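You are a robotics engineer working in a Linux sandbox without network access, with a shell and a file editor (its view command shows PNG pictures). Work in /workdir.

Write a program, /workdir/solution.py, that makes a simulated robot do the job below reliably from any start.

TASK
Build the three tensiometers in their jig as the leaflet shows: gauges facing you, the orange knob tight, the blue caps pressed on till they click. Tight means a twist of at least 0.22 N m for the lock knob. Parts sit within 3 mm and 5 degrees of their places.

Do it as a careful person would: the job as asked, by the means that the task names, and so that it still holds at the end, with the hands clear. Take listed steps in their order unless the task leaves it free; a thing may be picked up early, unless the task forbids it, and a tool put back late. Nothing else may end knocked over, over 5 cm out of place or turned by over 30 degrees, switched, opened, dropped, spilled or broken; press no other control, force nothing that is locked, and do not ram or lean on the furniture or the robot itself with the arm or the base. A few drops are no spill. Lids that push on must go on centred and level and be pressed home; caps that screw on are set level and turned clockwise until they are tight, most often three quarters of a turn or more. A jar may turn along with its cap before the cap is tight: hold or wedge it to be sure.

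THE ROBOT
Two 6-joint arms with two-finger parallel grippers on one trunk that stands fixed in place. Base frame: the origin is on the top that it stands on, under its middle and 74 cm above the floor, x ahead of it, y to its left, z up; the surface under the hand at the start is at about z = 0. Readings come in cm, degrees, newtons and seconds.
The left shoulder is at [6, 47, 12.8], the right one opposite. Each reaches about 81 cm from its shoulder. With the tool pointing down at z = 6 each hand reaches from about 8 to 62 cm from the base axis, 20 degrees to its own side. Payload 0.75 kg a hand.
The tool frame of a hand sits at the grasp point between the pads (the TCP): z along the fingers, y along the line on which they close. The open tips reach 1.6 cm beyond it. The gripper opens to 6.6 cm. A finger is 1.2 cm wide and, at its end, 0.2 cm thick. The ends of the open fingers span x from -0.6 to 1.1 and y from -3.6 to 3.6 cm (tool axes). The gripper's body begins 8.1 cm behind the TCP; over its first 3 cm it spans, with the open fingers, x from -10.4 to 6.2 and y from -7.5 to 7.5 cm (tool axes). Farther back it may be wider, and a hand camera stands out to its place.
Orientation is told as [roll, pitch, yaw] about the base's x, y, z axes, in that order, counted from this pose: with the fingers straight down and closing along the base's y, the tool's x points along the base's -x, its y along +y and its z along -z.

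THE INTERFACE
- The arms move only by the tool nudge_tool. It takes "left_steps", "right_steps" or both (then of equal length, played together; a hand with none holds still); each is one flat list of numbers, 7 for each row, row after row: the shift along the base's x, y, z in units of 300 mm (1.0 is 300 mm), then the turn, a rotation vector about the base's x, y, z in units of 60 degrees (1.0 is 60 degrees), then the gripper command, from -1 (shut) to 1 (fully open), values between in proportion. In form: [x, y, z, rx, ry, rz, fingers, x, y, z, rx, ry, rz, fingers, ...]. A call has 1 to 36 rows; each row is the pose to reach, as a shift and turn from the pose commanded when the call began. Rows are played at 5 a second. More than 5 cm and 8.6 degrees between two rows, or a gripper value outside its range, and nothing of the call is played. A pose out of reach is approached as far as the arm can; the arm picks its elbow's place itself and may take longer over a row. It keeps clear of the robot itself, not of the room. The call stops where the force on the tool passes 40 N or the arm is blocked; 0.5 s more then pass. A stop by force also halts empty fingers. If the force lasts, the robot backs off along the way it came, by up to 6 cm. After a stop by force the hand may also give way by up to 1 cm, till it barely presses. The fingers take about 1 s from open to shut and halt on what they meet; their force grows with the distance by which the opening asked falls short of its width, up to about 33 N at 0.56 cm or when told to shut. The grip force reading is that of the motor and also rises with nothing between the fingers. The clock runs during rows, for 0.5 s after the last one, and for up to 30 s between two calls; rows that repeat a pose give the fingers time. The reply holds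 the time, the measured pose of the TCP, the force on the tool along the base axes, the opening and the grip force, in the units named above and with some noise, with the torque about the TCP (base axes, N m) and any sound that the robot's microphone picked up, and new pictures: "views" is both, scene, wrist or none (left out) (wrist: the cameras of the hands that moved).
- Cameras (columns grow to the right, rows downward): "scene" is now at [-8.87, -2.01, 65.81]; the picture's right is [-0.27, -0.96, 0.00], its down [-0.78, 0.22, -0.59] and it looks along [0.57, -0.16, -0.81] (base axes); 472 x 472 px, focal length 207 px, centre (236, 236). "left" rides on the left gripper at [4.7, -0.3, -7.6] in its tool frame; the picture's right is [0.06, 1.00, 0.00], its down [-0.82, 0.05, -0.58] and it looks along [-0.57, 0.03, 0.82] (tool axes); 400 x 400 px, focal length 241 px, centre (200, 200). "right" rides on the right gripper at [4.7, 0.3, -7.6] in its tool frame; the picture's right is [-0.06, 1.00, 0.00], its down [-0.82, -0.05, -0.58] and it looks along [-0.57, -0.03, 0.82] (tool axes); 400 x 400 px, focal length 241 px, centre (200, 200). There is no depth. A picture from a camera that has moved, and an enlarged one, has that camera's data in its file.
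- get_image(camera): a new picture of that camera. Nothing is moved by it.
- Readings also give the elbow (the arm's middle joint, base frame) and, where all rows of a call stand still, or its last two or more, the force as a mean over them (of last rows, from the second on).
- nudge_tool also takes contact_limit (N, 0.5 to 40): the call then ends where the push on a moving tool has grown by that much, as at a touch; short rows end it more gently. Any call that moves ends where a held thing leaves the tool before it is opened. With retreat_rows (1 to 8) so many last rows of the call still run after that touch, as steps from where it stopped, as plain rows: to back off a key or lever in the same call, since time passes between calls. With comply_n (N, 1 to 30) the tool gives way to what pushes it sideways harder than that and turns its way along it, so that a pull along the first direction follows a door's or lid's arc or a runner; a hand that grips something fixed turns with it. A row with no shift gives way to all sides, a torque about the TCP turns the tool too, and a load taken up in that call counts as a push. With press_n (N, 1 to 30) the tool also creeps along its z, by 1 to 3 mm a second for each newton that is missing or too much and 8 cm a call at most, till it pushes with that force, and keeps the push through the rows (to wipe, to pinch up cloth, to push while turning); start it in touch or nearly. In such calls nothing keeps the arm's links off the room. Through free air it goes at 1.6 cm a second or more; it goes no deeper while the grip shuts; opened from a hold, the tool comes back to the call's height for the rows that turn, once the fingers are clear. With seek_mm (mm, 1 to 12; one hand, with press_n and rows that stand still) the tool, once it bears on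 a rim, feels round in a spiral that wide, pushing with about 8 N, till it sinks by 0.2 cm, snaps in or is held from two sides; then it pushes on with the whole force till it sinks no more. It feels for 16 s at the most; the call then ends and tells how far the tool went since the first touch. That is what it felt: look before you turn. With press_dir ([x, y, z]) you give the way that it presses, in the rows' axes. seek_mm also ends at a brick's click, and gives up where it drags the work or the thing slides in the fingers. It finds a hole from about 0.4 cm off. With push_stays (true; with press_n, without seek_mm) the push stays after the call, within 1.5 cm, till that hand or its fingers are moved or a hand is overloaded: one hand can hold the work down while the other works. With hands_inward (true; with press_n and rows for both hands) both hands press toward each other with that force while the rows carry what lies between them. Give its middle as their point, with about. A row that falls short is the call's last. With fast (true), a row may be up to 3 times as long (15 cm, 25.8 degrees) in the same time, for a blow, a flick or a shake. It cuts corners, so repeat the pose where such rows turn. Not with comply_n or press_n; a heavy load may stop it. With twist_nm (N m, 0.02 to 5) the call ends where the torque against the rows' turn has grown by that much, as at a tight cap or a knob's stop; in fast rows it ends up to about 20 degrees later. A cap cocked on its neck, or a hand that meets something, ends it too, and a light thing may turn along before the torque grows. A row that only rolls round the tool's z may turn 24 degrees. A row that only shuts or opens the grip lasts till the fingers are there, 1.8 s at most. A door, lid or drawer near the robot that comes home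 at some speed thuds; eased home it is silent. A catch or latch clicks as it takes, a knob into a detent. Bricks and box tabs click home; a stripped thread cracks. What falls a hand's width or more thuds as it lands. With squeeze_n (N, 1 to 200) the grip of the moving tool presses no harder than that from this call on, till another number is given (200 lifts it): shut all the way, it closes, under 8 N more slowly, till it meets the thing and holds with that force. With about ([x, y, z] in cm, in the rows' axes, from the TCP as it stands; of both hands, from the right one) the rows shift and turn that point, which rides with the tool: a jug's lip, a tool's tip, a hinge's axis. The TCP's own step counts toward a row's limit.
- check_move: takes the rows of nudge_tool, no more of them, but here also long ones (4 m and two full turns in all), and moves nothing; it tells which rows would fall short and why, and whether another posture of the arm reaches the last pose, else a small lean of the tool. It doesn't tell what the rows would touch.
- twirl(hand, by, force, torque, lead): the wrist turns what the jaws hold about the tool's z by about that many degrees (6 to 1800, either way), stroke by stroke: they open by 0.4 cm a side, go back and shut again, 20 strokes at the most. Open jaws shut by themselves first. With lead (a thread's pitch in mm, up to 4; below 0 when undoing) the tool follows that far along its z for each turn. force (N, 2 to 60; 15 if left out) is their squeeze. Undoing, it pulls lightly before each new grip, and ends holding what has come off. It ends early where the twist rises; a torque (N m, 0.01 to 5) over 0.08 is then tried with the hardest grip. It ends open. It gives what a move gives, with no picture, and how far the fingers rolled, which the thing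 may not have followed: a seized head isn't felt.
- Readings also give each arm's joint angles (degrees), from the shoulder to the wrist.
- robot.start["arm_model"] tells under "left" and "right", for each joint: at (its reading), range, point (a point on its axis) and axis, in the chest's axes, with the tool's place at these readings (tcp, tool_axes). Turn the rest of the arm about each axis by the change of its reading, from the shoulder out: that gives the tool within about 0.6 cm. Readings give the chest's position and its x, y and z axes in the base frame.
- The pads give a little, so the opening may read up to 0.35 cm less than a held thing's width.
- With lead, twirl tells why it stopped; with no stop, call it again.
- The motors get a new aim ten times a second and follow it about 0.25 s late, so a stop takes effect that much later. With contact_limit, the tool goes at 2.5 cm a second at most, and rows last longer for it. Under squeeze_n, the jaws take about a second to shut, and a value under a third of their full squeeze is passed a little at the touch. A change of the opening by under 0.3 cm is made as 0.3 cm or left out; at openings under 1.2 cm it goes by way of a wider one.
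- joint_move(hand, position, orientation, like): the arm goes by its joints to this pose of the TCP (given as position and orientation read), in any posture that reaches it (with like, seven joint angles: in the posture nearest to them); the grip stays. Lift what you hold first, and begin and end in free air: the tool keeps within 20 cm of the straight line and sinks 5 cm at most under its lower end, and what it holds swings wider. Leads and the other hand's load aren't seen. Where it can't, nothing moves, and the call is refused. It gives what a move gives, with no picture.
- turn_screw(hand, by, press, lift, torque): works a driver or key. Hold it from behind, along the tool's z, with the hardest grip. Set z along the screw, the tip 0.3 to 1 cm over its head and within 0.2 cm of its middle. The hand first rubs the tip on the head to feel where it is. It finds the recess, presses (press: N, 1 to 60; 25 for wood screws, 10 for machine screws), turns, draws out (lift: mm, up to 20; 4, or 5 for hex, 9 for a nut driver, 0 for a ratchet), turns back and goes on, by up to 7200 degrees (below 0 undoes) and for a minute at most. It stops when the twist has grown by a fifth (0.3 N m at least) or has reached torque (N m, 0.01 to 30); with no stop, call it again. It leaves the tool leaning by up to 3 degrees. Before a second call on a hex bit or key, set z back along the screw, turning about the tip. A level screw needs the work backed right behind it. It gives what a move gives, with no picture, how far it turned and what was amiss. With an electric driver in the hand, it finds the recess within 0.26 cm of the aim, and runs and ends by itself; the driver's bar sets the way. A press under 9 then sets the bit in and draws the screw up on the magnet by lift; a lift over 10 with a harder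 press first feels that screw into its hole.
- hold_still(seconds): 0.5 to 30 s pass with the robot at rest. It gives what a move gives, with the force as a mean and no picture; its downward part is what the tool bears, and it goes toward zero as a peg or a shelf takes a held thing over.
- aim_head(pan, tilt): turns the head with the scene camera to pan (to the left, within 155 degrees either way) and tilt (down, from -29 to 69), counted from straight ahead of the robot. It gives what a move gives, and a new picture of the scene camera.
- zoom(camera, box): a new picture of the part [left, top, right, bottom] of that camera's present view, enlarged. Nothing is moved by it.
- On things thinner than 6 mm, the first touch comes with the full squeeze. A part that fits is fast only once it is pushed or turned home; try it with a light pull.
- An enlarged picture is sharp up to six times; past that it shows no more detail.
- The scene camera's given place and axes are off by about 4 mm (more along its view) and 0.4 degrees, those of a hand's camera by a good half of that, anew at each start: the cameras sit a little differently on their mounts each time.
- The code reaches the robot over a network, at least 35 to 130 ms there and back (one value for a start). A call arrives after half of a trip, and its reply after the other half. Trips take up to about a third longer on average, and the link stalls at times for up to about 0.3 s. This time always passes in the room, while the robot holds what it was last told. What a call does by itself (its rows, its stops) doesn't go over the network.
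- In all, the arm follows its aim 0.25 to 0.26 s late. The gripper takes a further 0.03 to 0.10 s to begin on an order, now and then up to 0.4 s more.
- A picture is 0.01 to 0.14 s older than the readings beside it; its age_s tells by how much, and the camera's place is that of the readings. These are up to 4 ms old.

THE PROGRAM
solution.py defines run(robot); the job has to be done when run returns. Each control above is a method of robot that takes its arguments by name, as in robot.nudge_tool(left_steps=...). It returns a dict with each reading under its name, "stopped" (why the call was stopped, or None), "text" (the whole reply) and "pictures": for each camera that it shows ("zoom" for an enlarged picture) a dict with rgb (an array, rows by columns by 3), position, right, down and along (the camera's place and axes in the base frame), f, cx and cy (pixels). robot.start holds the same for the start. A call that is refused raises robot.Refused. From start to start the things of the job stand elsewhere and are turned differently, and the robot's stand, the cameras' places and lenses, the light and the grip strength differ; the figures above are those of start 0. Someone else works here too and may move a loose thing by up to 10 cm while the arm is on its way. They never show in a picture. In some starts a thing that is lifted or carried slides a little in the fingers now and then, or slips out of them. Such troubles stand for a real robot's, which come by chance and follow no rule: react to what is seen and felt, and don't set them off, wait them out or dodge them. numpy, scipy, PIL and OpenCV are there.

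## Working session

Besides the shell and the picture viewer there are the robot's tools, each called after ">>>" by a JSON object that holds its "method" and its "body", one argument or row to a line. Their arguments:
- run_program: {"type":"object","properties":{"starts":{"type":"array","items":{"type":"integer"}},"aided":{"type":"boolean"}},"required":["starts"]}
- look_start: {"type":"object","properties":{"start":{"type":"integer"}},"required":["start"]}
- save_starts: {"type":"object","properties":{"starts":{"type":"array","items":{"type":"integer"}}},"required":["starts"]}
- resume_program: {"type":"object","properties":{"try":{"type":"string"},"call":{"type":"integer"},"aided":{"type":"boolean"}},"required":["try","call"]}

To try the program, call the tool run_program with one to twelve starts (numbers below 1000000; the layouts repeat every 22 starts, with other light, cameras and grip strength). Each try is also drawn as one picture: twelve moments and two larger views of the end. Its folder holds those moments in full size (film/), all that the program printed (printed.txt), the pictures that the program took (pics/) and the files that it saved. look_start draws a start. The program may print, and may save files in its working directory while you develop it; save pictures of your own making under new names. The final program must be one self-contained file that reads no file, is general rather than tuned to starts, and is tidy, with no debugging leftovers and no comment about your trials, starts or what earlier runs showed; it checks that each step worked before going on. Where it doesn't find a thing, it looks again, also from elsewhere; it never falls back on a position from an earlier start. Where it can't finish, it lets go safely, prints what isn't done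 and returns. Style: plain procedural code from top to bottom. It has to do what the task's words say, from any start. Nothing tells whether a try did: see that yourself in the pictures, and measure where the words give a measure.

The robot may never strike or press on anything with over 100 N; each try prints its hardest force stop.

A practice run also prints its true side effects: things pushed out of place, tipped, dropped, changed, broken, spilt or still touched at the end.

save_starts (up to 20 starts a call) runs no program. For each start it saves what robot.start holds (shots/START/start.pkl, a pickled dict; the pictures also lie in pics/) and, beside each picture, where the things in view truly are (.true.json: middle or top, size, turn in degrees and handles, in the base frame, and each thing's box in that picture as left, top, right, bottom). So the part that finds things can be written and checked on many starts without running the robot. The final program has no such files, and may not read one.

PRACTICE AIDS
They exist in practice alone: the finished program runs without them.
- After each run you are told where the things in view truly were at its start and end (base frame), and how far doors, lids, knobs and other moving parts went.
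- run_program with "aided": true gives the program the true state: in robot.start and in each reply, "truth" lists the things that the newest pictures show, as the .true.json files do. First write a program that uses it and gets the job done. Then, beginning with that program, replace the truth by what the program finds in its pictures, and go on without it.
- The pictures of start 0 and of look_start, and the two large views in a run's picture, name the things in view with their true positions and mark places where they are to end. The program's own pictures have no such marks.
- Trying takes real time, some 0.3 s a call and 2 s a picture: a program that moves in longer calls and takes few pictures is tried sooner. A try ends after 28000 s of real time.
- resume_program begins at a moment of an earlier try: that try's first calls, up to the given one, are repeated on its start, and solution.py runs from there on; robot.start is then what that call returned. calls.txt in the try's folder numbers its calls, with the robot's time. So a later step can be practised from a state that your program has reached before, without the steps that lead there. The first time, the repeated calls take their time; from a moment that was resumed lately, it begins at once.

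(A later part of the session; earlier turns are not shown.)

>>> {"method": "run_program", "body": {
  "starts": [0,1,2,3,4,5,6,7,8,9,10]
}}

```text
start 0: the program ran to its end; ended at 9 s after 9 calls; force stops 0; side effects: none; picture: runs/008_start0/film.png
truly, at the start (base frame, cm): porous tip middle [26.5, 24.9, 4.9], turned 153.0 degrees; tensiometer shaft middle [31.2, 15.6, 5.4], turned 153.0 degrees; gauge head middle [40.6, -36.9, 4.4], turned -96.0 degrees; porous tip middle [23.7, 19.4, 4.9], turned 153.0 degrees; tensiometer shaft middle [28.4, 10.0, 6.4], turned 153.0 degrees; gauge head middle [38.3, -43.1, 4.4], turned -119.0 degrees; porous tip middle [20.9, 13.8, 4.9], turned 153.0 degrees; tensiometer shaft middle [34.0, 21.1, 7.4], turned 153.0 degrees; gauge head middle [35.9, -49.9, 4.4], turned -104.0 degrees; steady bar middle [15.5, -15.7, 0.6], turned -93.0 degrees; filler cap middle [20.2, -33.6, 0.9], turned -180.0 degrees; filler cap middle [24.8, -36.2, 0.9], turned -167.0 degrees; filler cap middle [24.2, -44.7, 0.9], turned -178.0 degrees; lock knob middle [22.4, -54.6, 1.1], turned 167.0 degrees; shaft board middle [27.4, 17.5, 1.8], turned -117.0 degrees; gauge board middle [38.1, -43.2, 1.5], turned -110.0 degrees
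truly, at the end (base frame, cm): porous tip middle [26.5, 24.9, 4.9], turned 153.0 degrees; tensiometer shaft middle [31.2, 15.6, 5.4], turned 153.0 degrees; gauge head middle [40.6, -36.9, 4.4], turned -96.0 degrees; porous tip middle [23.7, 19.4, 4.9], turned 153.0 degrees; tensiometer shaft middle [28.4, 10.0, 6.4], turned 153.0 degrees; gauge head middle [38.3, -43.1, 4.4], turned -119.0 degrees; porous tip middle [20.9, 13.8, 4.9], turned 153.0 degrees; tensiometer shaft middle [34.0, 21.1, 7.4], turned 153.0 degrees; gauge head middle [35.9, -49.9, 4.4], turned -104.0 degrees; steady bar middle [15.5, -15.7, 0.6], turned -93.0 degrees; filler cap middle [20.2, -33.6, 0.9], turned -180.0 degrees; filler cap middle [24.8, -36.2, 0.9], turned -167.0 degrees; filler cap middle [24.2, -44.7, 0.9], turned -178.0 degrees; lock knob middle [22.4, -54.6, 1.1], turned 167.0 degrees; gauge board middle [38.1, -43.2, 1.5], turned -110.0 degrees; leaflet middle [58.3, -48.1, 13.3], turned -92.0 degrees

start 1: the program ran to its end; ended at 9 s after 9 calls; force stops 0; side effects: none; picture: runs/008_start1/film.png
truly, at the start (base frame, cm): porous tip middle [21.8, 26.9, 4.9], turned 179.0 degrees; tensiometer shaft middle [30.1, 20.5, 5.4], turned 179.0 degrees; gauge head middle [40.7, -36.1, 4.4], turned -105.0 degrees; porous tip middle [21.7, 20.7, 4.9], turned 179.0 degrees; tensiometer shaft middle [30.0, 14.3, 6.4], turned 179.0 degrees; gauge head middle [37.5, -41.8, 4.4], turned -128.0 degrees; porous tip middle [21.6, 14.5, 4.9], turned 179.0 degrees; tensiometer shaft middle [30.2, 26.7, 7.4], turned 179.0 degrees; gauge head middle [34.0, -48.2, 4.4], turned -113.0 degrees; steady bar middle [16.3, -13.2, 0.6], turned -77.0 degrees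; filler cap middle [16.7, -33.4, 0.9], turned -177.0 degrees; filler cap middle [21.7, -32.2, 0.9], turned -163.0 degrees; filler cap middle [21.1, -42.7, 0.9], turned 176.0 degrees; lock knob middle [18.9, -49.6, 1.1], turned 161.0 degrees; shaft board middle [25.9, 20.6, 1.8], turned -91.0 degrees; gauge board middle [37.3, -41.9, 1.5], turned -119.0 degrees
truly, at the end (base frame, cm): porous tip middle [21.8, 26.9, 4.9], turned 179.0 degrees; tensiometer shaft middle [30.1, 20.5, 5.4], turned 179.0 degrees; gauge head middle [40.7, -36.1, 4.4], turned -105.0 degrees; porous tip middle [21.7, 20.7, 4.9], turned 179.0 degrees; tensiometer shaft middle [30.0, 14.3, 6.4], turned 179.0 degrees; gauge head middle [37.5, -41.8, 4.4], turned -128.0 degrees; porous tip middle [21.6, 14.5, 4.9], turned 179.0 degrees; tensiometer shaft middle [30.2, 26.7, 7.4], turned 179.0 degrees; gauge head middle [34.0, -48.2, 4.4], turned -113.0 degrees; steady bar middle [16.3, -13.2, 0.6], turned -77.0 degrees; filler cap middle [16.7, -33.4, 0.9], turned -177.0 degrees; filler cap middle [21.7, -32.2, 0.9], turned -163.0 degrees; filler cap middle [21.1, -42.7, 0.9], turned 176.0 degrees; lock knob middle [18.9, -49.6, 1.1], turned 161.0 degrees; gauge board middle [37.3, -41.9, 1.5], turned -119.0 degrees; shaft board middle [25.9, 20.6, 1.8], turned -91.0 degrees

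start 2: the program ran to its end; ended at 9 s after 9 calls; force stops 0; side effects: none; picture: runs/008_start2/film.png
truly, at the start (base frame, cm): porous tip middle [20.3, 25.6, 4.9], turned -177.0 degrees; tensiometer shaft middle [29.0, 19.8, 5.4], turned -177.0 degrees; gauge head middle [40.5, -38.6, 4.4], turned -83.0 degrees; porous tip middle [20.6, 19.4, 4.9], turned -177.0 degrees; tensiometer shaft middle [29.3, 13.6, 6.4], turned -177.0 degrees; gauge head middle [39.6, -45.2, 4.4], turned -106.0 degrees; porous tip middle [20.9, 13.2, 4.9], turned -177.0 degrees; tensiometer shaft middle [28.7, 26.0, 7.4], turned -177.0 degrees; gauge head middle [38.7, -52.4, 4.4], turned -91.0 degrees; steady bar middle [21.0, -10.5, 0.6], turned -96.0 degrees; filler cap middle [22.4, -32.2, 0.9], turned 163.0 degrees; filler cap middle [31.0, -36.2, 0.9], turned 160.0 degrees; filler cap middle [19.8, -40.5, 0.9], turned 162.0 degrees; lock knob middle [24.0, -49.9, 1.1], turned 153.0 degrees; shaft board middle [24.8, 19.6, 1.8], turned -87.0 degrees; gauge board middle [39.4, -45.3, 1.5], turned -97.0 degrees
truly, at the end (base frame, cm): porous tip middle [20.3, 25.6, 4.9], turned -177.0 degrees; tensiometer shaft middle [29.0, 19.8, 5.4], turned -177.0 degrees; gauge head middle [40.5, -38.6, 4.4], turned -83.0 degrees; porous tip middle [20.6, 19.4, 4.9], turned -177.0 degrees; tensiometer shaft middle [29.3, 13.6, 6.4], turned -177.0 degrees; gauge head middle [39.6, -45.2, 4.4], turned -106.0 degrees; porous tip middle [20.9, 13.2, 4.9], turned -177.0 degrees; tensiometer shaft middle [28.7, 26.0, 7.4], turned -177.0 degrees; gauge head middle [38.7, -52.4, 4.4], turned -91.0 degrees; steady bar middle [21.0, -10.5, 0.6], turned -96.0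 degrees; filler cap middle [22.4, -32.2, 0.9], turned 163.0 degrees; filler cap middle [31.0, -36.2, 0.9], turned 160.0 degrees; filler cap middle [19.8, -40.5, 0.9], turned 162.0 degrees; lock knob middle [24.0, -49.9, 1.1], turned 153.0 degrees; gauge board middle [39.4, -45.3, 1.5], turned -97.0 degrees; leaflet middle [57.1, -47.0, 13.3], turned -90.0 degrees

start 3: the program ran to its end; ended at 9 s after 9 calls; force stops 0; side effects: none; picture: runs/008_start3/film.png
truly, at the start (base frame, cm): porous tip middle [14.6, 24.0, 4.9], turned -171.0 degrees; tensiometer shaft middle [23.9, 19.2, 5.4], turned -171.0 degrees; gauge head middle [41.0, -35.3, 4.4], turned -95.0 degrees; porous tip middle [15.6, 17.9, 4.9], turned -171.0 degrees; tensiometer shaft middle [24.8, 13.0, 6.4], turned -171.0 degrees; gauge head middle [38.9, -41.5, 4.4], turned -118.0 degrees; porous tip middle [16.5, 11.8, 4.9], turned -171.0 degrees; tensiometer shaft middle [22.9, 25.3, 7.4], turned -171.0 degrees; gauge head middle [36.6, -48.4, 4.4], turned -103.0 degrees; steady bar middle [16.4, -15.6, 0.6], turned -89.0 degrees; filler cap middle [27.3, -33.3, 0.9], turned -150.0 degrees; filler cap middle [19.0, -35.2, 0.9], turned 175.0 degrees; filler cap middle [25.4, -40.5, 0.9], turned 170.0 degrees; lock knob middle [25.8, -49.4, 1.1], turned -168.0 degrees; shaft board middle [19.7, 18.5, 1.8], turned -81.0 degrees; gauge board middle [38.6, -41.6, 1.5], turned -109.0 degrees
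truly, at the end (base frame, cm): porous tip middle [14.6, 24.0, 4.9], turned -171.0 degrees; tensiometer shaft middle [23.9, 19.2, 5.4], turned -171.0 degrees; gauge head middle [41.0, -35.3, 4.4], turned -95.0 degrees; porous tip middle [15.6, 17.9, 4.9], turned -171.0 degrees; tensiometer shaft middle [24.8, 13.0, 6.4], turned -171.0 degrees; gauge head middle [38.9, -41.5, 4.4], turned -118.0 degrees; porous tip middle [16.5, 11.8, 4.9], turned -171.0 degrees; tensiometer shaft middle [22.9, 25.3, 7.4], turned -171.0 degrees; gauge head middle [36.6, -48.4, 4.4], turned -103.0 degrees; steady bar middle [16.4, -15.6, 0.6], turned -89.0 degrees; filler cap middle [27.3, -33.3, 0.9], turned -150.0 degrees; filler cap middle [19.0, -35.2, 0.9], turned 175.0 degrees; filler cap middle [25.4, -40.5, 0.9], turned 170.0 degrees; lock knob middle [25.8, -49.4, 1.1], turned -168.0 degrees; gauge board middle [38.6, -41.6, 1.5], turned -109.0 degrees; shaft board middle [19.7, 18.5, 1.8], turned -81.0 degrees

start 4: the program ran to its end; ended at 7 s after 9 calls; force stops 0; side effects: none; picture: runs/008_start4/film.png
truly, at the start (base frame, cm): porous tip middle [28.1, 11.1, 4.9], turned 158.0 degrees; tensiometer shaft middle [33.6, 2.2, 5.4], turned 158.0 degrees; gauge head middle [37.5, -53.2, 4.4], turned -65.0 degrees; porous tip middle [25.8, 5.3, 4.9], turned 158.0 degrees; tensiometer shaft middle [31.3, -3.6, 6.4], turned 158.0 degrees; gauge head middle [38.7, -59.7, 4.4], turned -88.0 degrees; porous tip middle [23.5, -0.4, 4.9], turned 158.0 degrees; tensiometer shaft middle [35.9, 7.9, 7.4], turned 158.0 degrees; gauge head middle [40.1, -66.8, 4.4], turned -73.0 degrees; steady bar middle [24.9, -24.6, 0.6], turned -88.0 degrees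; filler cap middle [27.5, -47.8, 0.9], turned 164.0 degrees; filler cap middle [21.7, -51.4, 0.9], turned 143.0 degrees; filler cap middle [26.8, -52.4, 0.9], turned -179.0 degrees; lock knob middle [18.9, -63.3, 1.1], turned -141.0 degrees; leaflet middle [56.6, -54.2, 13.3], turned -93.0 degrees; gauge board middle [38.5, -59.9, 1.5], turned -79.0 degrees
truly, at the end (base frame, cm): porous tip middle [28.1, 11.1, 4.9], turned 158.0 degrees; tensiometer shaft middle [33.6, 2.2, 5.4], turned 158.0 degrees; gauge head middle [37.5, -53.2, 4.4], turned -65.0 degrees; porous tip middle [25.8, 5.3, 4.9], turned 158.0 degrees; tensiometer shaft middle [31.3, -3.6, 6.4], turned 158.0 degrees; gauge head middle [38.7, -59.7, 4.4], turned -88.0 degrees; porous tip middle [23.5, -0.4, 4.9], turned 158.0 degrees; tensiometer shaft middle [35.9, 7.9, 7.4], turned 158.0 degrees; gauge head middle [40.1, -66.8, 4.4], turned -73.0 degrees; steady bar middle [24.9, -24.6, 0.6], turned -88.0 degrees; filler cap middle [27.5, -47.8, 0.9], turned 164.0 degrees; filler cap middle [21.7, -51.4, 0.9], turned 143.0 degrees; filler cap middle [26.8, -52.4, 0.9], turned -179.0 degrees; lock knob middle [18.9, -63.3, 1.1], turned -141.0 degrees; gauge board middle [38.5, -59.9, 1.5], turned -79.0 degrees; leaflet middle [56.6, -54.2, 13.3], turned -93.0 degrees

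start 5: the program ran to its end; ended at 9 s after 9 calls; force stops 0; side effects: none; picture: runs/008_start5/film.png
truly, at the start (base frame, cm): porous tip middle [21.5, 24.7, 4.9], turned -171.0 degrees; tensiometer shaft middle [30.8, 19.9, 5.4], turned -171.0 degrees; gauge head middle [35.3, -36.0, 4.4], turned -53.0 degrees; porous tip middle [22.5, 18.6, 4.9], turned -171.0 degrees; tensiometer shaft middle [31.8, 13.8, 6.4], turned -171.0 degrees; gauge head middle [37.9, -42.1, 4.4], turned -76.0 degrees; porous tip middle [23.5, 12.4, 4.9], turned -171.0 degrees; tensiometer shaft middle [29.8, 26.0, 7.4], turned -171.0 degrees; gauge head middle [40.7, -48.7, 4.4], turned -61.0 degrees; steady bar middle [16.7, -11.6, 0.6], turned -104.0 degrees; filler cap middle [26.4, -37.5, 0.9], turned 169.0 degrees; filler cap middle [11.0, -35.2, 0.9], turned -164.0 degrees; filler cap middle [17.3, -34.9, 0.9], turned -168.0 degrees; lock knob middle [22.4, -51.8, 1.1], turned -174.0 degrees; shaft board middle [26.6, 19.2, 1.8], turned -81.0 degrees; gauge board middle [37.7, -42.3, 1.5], turned -67.0 degrees
truly, at the end (base frame, cm): porous tip middle [21.5, 24.7, 4.9], turned -171.0 degrees; tensiometer shaft middle [30.8, 19.9, 5.4], turned -171.0 degrees; gauge head middle [35.3, -36.0, 4.4], turned -53.0 degrees; porous tip middle [22.5, 18.6, 4.9], turned -171.0 degrees; tensiometer shaft middle [31.8, 13.8, 6.4], turned -171.0 degrees; gauge head middle [37.9, -42.1, 4.4], turned -76.0 degrees; porous tip middle [23.5, 12.4, 4.9], turned -171.0 degrees; tensiometer shaft middle [29.8, 26.0, 7.4], turned -171.0 degrees; gauge head middle [40.7, -48.7, 4.4], turned -61.0 degrees; steady bar middle [16.7, -11.6, 0.6], turned -104.0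 degrees; filler cap middle [26.4, -37.5, 0.9], turned 169.0 degrees; filler cap middle [11.0, -35.2, 0.9], turned -164.0 degrees; filler cap middle [17.3, -34.9, 0.9], turned -168.0 degrees; lock knob middle [22.4, -51.8, 1.1], turned -174.0 degrees; gauge board middle [37.7, -42.3, 1.5], turned -67.0 degrees; shaft board middle [26.6, 19.2, 1.8], turned -81.0 degrees

start 6: the program ran to its end; ended at 9 s after 9 calls; force stops 0; side effects: none; picture: runs/008_start6/film.png
truly, at the start (base frame, cm): porous tip middle [33.9, 31.3, 4.9], turned 174.0 degrees; tensiometer shaft middle [41.6, 24.2, 5.4], turned 174.0 degrees; gauge head middle [37.4, -26.7, 4.4], turned -62.0 degrees; porous tip middle [33.2, 25.1, 4.9], turned 174.0 degrees; tensiometer shaft middle [40.9, 18.1, 6.4], turned 174.0 degrees; gauge head middle [38.9, -33.1, 4.4], turned -85.0 degrees; porous tip middle [32.6, 19.0, 4.9], turned 174.0 degrees; tensiometer shaft middle [42.2, 30.4, 7.4], turned 174.0 degrees; steady bar middle [17.4, -1.6, 0.6], turned -94.0 degrees; filler cap middle [14.2, -22.4, 0.9], turned 172.0 degrees; filler cap middle [9.5, -19.5, 0.9], turned -168.0 degrees; filler cap middle [16.0, -30.0, 0.9], turned 145.0 degrees; lock knob middle [19.2, -39.1, 1.1], turned 167.0 degrees; shaft board middle [37.4, 24.7, 1.8], turned -96.0 degrees; gauge board middle [38.7, -33.3, 1.5], turned -76.0 degrees
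truly, at the end (base frame, cm): porous tip middle [33.9, 31.3, 4.9], turned 174.0 degrees; tensiometer shaft middle [41.6, 24.2, 5.4], turned 174.0 degrees; gauge head middle [37.4, -26.7, 4.4], turned -62.0 degrees; porous tip middle [33.2, 25.1, 4.9], turned 174.0 degrees; tensiometer shaft middle [40.9, 18.1, 6.4], turned 174.0 degrees; gauge head middle [38.9, -33.1, 4.4], turned -85.0 degrees; porous tip middle [32.6, 19.0, 4.9], turned 174.0 degrees; tensiometer shaft middle [42.2, 30.4, 7.4], turned 174.0 degrees; gauge head middle [40.6, -40.1, 4.4], turned -70.0 degrees; steady bar middle [17.4, -1.6, 0.6], turned -94.0 degrees; filler cap middle [14.2, -22.4, 0.9], turned 172.0 degrees; filler cap middle [9.5, -19.5, 0.9], turned -168.0 degrees; filler cap middle [16.0, -30.0, 0.9], turned 145.0 degrees; lock knob middle [19.2, -39.1, 1.1], turned 167.0 degrees; gauge board middle [38.7, -33.3, 1.5], turned -76.0 degrees; shaft board middle [37.4, 24.7, 1.8], turned -96.0 degrees

start 7: the program ran to its end; ended at 8 s after 9 calls; force stops 0; side effects: none; picture: runs/008_start7/film.png
truly, at the start (base frame, cm): porous tip middle [13.6, 6.2, 4.9], turned -163.0 degrees; tensiometer shaft middle [23.5, 2.7, 5.4], turned -163.0 degrees; gauge head middle [37.8, -52.9, 4.4], turned -42.0 degrees; porous tip middle [15.4, 0.2, 4.9], turned -163.0 degrees; tensiometer shaft middle [25.3, -3.2, 6.4], turned -163.0 degrees; gauge head middle [41.5, -58.4, 4.4], turned -65.0 degrees; porous tip middle [17.2, -5.7, 4.9], turned -163.0 degrees; tensiometer shaft middle [21.7, 8.6, 7.4], turned -163.0 degrees; gauge head middle [45.5, -64.4, 4.4], turned -50.0 degrees; steady bar middle [23.3, -27.5, 0.6], turned -93.0 degrees; filler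 cap middle [16.6, -36.8, 0.9], turned -155.0 degrees; filler cap middle [23.1, -50.5, 0.9], turned 149.0 degrees; filler cap middle [28.2, -48.7, 0.9], turned 168.0 degrees; lock knob middle [18.0, -58.8, 1.1], turned -179.0 degrees; gauge board middle [41.4, -58.7, 1.5], turned -56.0 degrees; leaflet middle [63.5, -63.7, 13.3], turned -87.0 degrees
truly, at the end (base frame, cm): porous tip middle [13.6, 6.2, 4.9], turned -163.0 degrees; tensiometer shaft middle [23.5, 2.7, 5.4], turned -163.0 degrees; gauge head middle [37.8, -52.9, 4.4], turned -42.0 degrees; porous tip middle [15.4, 0.2, 4.9], turned -163.0 degrees; tensiometer shaft middle [25.3, -3.2, 6.4], turned -163.0 degrees; gauge head middle [41.5, -58.4, 4.4], turned -65.0 degrees; porous tip middle [17.2, -5.7, 4.9], turned -163.0 degrees; tensiometer shaft middle [21.7, 8.6, 7.4], turned -163.0 degrees; gauge head middle [45.5, -64.4, 4.4], turned -50.0 degrees; steady bar middle [23.3, -27.5, 0.6], turned -93.0 degrees; filler cap middle [16.6, -36.8, 0.9], turned -155.0 degrees; filler cap middle [23.1, -50.5, 0.9], turned 149.0 degrees; filler cap middle [28.2, -48.7, 0.9], turned 168.0 degrees; lock knob middle [18.0, -58.8, 1.1], turned -179.0 degrees; gauge board middle [41.4, -58.7, 1.5], turned -56.0 degrees; leaflet middle [63.5, -63.7, 13.3], turned -87.0 degrees

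start 8: the program ran to its end; ended at 8 s after 9 calls; force stops 0; side effects: none; picture: runs/008_start8/film.png
truly, at the start (base frame, cm): porous tip middle [15.9, 6.2, 4.9], turned -157.0 degrees; tensiometer shaft middle [26.1, 3.9, 5.4], turned -157.0 degrees; gauge head middle [36.2, -47.9, 4.4], turned -78.0 degrees; porous tip middle [18.4, 0.5, 4.9], turned -157.0 degrees; tensiometer shaft middle [28.5, -1.8, 6.4], turned -157.0 degrees; gauge head middle [36.0, -54.5, 4.4], turned -101.0 degrees; porous tip middle [20.8, -5.2, 4.9], turned -157.0 degrees; tensiometer shaft middle [23.6, 9.6, 7.4], turned -157.0 degrees; gauge head middle [35.8, -61.8, 4.4], turned -86.0 degrees; steady bar middle [23.0, -27.6, 0.6], turned -90.0 degrees; filler cap middle [21.8, -47.2, 0.9], turned 162.0 degrees; filler cap middle [26.9, -46.6, 0.9], turned 171.0 degrees; filler cap middle [28.6, -52.0, 0.9], turned -174.0 degrees; lock knob middle [17.4, -53.1, 1.1], turned -167.0 degrees; gauge board middle [35.8, -54.7, 1.5], turned -92.0 degrees; leaflet middle [60.0, -51.3, 13.3], turned -96.0 degrees
truly, at the end (base frame, cm): porous tip middle [15.9, 6.2, 4.9], turned -157.0 degrees; tensiometer shaft middle [26.1, 3.9, 5.4], turned -157.0 degrees; gauge head middle [36.2, -47.9, 4.4], turned -78.0 degrees; porous tip middle [18.4, 0.5, 4.9], turned -157.0 degrees; tensiometer shaft middle [28.5, -1.8, 6.4], turned -157.0 degrees; gauge head middle [36.0, -54.5, 4.4], turned -101.0 degrees; porous tip middle [20.8, -5.2, 4.9], turned -157.0 degrees; tensiometer shaft middle [23.6, 9.6, 7.4], turned -157.0 degrees; gauge head middle [35.8, -61.8, 4.4], turned -86.0 degrees; steady bar middle [23.0, -27.6, 0.6], turned -90.0 degrees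; filler cap middle [21.8, -47.2, 0.9], turned 162.0 degrees; filler cap middle [26.9, -46.6, 0.9], turned 171.0 degrees; filler cap middle [28.6, -52.0, 0.9], turned -174.0 degrees; lock knob middle [17.4, -53.1, 1.1], turned -167.0 degrees; gauge board middle [35.8, -54.7, 1.5], turned -92.0 degrees; leaflet middle [60.0, -51.3, 13.3], turned -96.0 degrees

start 9: the program ran to its end; ended at 8 s after 9 calls; force stops 0; side effects: none; picture: runs/008_start9/film.png
truly, at the start (base frame, cm): porous tip middle [25.8, 17.9, 4.9], turned 176.0 degrees; tensiometer shaft middle [33.8, 11.1, 5.4], turned 176.0 degrees; gauge head middle [35.5, -47.1, 4.4], turned -83.0 degrees; porous tip middle [25.4, 11.7, 4.9], turned 176.0 degrees; tensiometer shaft middle [33.4, 4.9, 6.4], turned 176.0 degrees; gauge head middle [34.7, -53.6, 4.4], turned -106.0 degrees; porous tip middle [25.0, 5.5, 4.9], turned 176.0 degrees; tensiometer shaft middle [34.2, 17.3, 7.4], turned 176.0 degrees; gauge head middle [33.9, -60.9, 4.4], turned -91.0 degrees; steady bar middle [19.7, -22.7, 0.6], turned -89.0 degrees; filler cap middle [8.3, -35.1, 0.9], turned -151.0 degrees; filler cap middle [12.8, -36.5, 0.9], turned 171.0 degrees; filler cap middle [18.2, -57.1, 0.9], turned 176.0 degrees; lock knob middle [18.8, -63.8, 1.1], turned -177.0 degrees; gauge board middle [34.5, -53.8, 1.5], turned -97.0 degrees; leaflet middle [61.2, -56.0, 13.3], turned -86.0 degrees
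truly, at the end (base frame, cm): porous tip middle [25.8, 17.9, 4.9], turned 176.0 degrees; tensiometer shaft middle [33.8, 11.1, 5.4], turned 176.0 degrees; gauge head middle [35.5, -47.1, 4.4], turned -83.0 degrees; porous tip middle [25.4, 11.7, 4.9], turned 176.0 degrees; tensiometer shaft middle [33.4, 4.9, 6.4], turned 176.0 degrees; gauge head middle [34.7, -53.6, 4.4], turned -106.0 degrees; porous tip middle [25.0, 5.5, 4.9], turned 176.0 degrees; tensiometer shaft middle [34.2, 17.3, 7.4], turned 176.0 degrees; gauge head middle [33.9, -60.9, 4.4], turned -91.0 degrees; steady bar middle [19.7, -22.7, 0.6], turned -89.0 degrees; filler cap middle [8.3, -35.1, 0.9], turned -151.0 degrees; filler cap middle [12.8, -36.5, 0.9], turned 171.0 degrees; filler cap middle [18.2, -57.1, 0.9], turned 176.0 degrees; lock knob middle [18.8, -63.8, 1.1], turned -177.0 degrees; gauge board middle [34.5, -53.8, 1.5], turned -97.0 degrees; leaflet middle [61.2, -56.0, 13.3], turned -86.0 degrees

start 10: the program ran to its end; ended at 9 s after 9 calls; force stops 0; side effects: none; picture: runs/008_start10/film.png
truly, at the start (base frame, cm): porous tip middle [30.1, 30.5, 4.9], turned 153.0 degrees; tensiometer shaft middle [34.7, 21.2, 5.4], turned 153.0 degrees; gauge head middle [28.9, -30.0, 4.4], turned -53.0 degrees; porous tip middle [27.2, 25.0, 4.9], turned 153.0 degrees; tensiometer shaft middle [31.9, 15.6, 6.4], turned 153.0 degrees; gauge head middle [31.4, -36.1, 4.4], turned -76.0 degrees; porous tip middle [24.4, 19.5, 4.9], turned 153.0 degrees; tensiometer shaft middle [37.5, 26.7, 7.4], turned 153.0 degrees; gauge head middle [34.2, -42.8, 4.4], turned -61.0 degrees; steady bar middle [12.6, -6.0, 0.6], turned -85.0 degrees; filler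 cap middle [19.5, -25.0, 0.9], turned 174.0 degrees; filler cap middle [15.1, -25.1, 0.9], turned 168.0 degrees; filler cap middle [19.8, -31.6, 0.9], turned -176.0 degrees; lock knob middle [7.7, -33.1, 1.1], turned -171.0 degrees; shaft board middle [31.0, 23.1, 1.8], turned -117.0 degrees; gauge board middle [31.3, -36.3, 1.5], turned -67.0 degrees
truly, at the end (base frame, cm): porous tip middle [30.1, 30.5, 4.9], turned 153.0 degrees; tensiometer shaft middle [34.7, 21.2, 5.4], turned 153.0 degrees; gauge head middle [28.9, -30.0, 4.4], turned -53.0 degrees; porous tip middle [27.2, 25.0, 4.9], turned 153.0 degrees; tensiometer shaft middle [31.9, 15.6, 6.4], turned 153.0 degrees; gauge head middle [31.4, -36.1, 4.4], turned -76.0 degrees; porous tip middle [24.4, 19.5, 4.9], turned 153.0 degrees; tensiometer shaft middle [37.5, 26.7, 7.4], turned 153.0 degrees; gauge head middle [34.2, -42.8, 4.4], turned -61.0 degrees; steady bar middle [12.6, -6.0, 0.6], turned -85.0 degrees; filler cap middle [19.5, -25.0, 0.9], turned 174.0 degrees; filler cap middle [15.1, -25.1, 0.9], turned 168.0 degrees; filler cap middle [19.8, -31.6, 0.9], turned -176.0 degrees; lock knob middle [7.7, -33.1, 1.1], turned -171.0 degrees; gauge board middle [31.3, -36.3, 1.5], turned -67.0 degrees; leaflet middle [54.7, -43.9, 13.3], turned -90.0 degrees
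```

```bash
cd /workdir && python3 - <<'E'
import pickle,numpy as np
from PIL import Image
rows=[]
for s in (4,9):
    L=pickle.load(open(f'runs/008_start{s}/log.pkl','rb'))
    ims=[L[3]['r']['pictures']['scene']['rgb']]+[L[i]['r']['pictures']['zoom']['rgb'] for i in (4,5,6)]
    rows.append(np.hstack(ims)); print([L[i]['args']['box'] for i in (4,5,6)])
Image.fromarray(np.vstack(rows)).save('tmp/a.png')
E
```

```text
[[45, 199, 229, 383], [166, 170, 335, 339], [249, 139, 422, 312]]
[[48, 199, 229, 380], [167, 171, 333, 337], [248, 141, 419, 311]]
```

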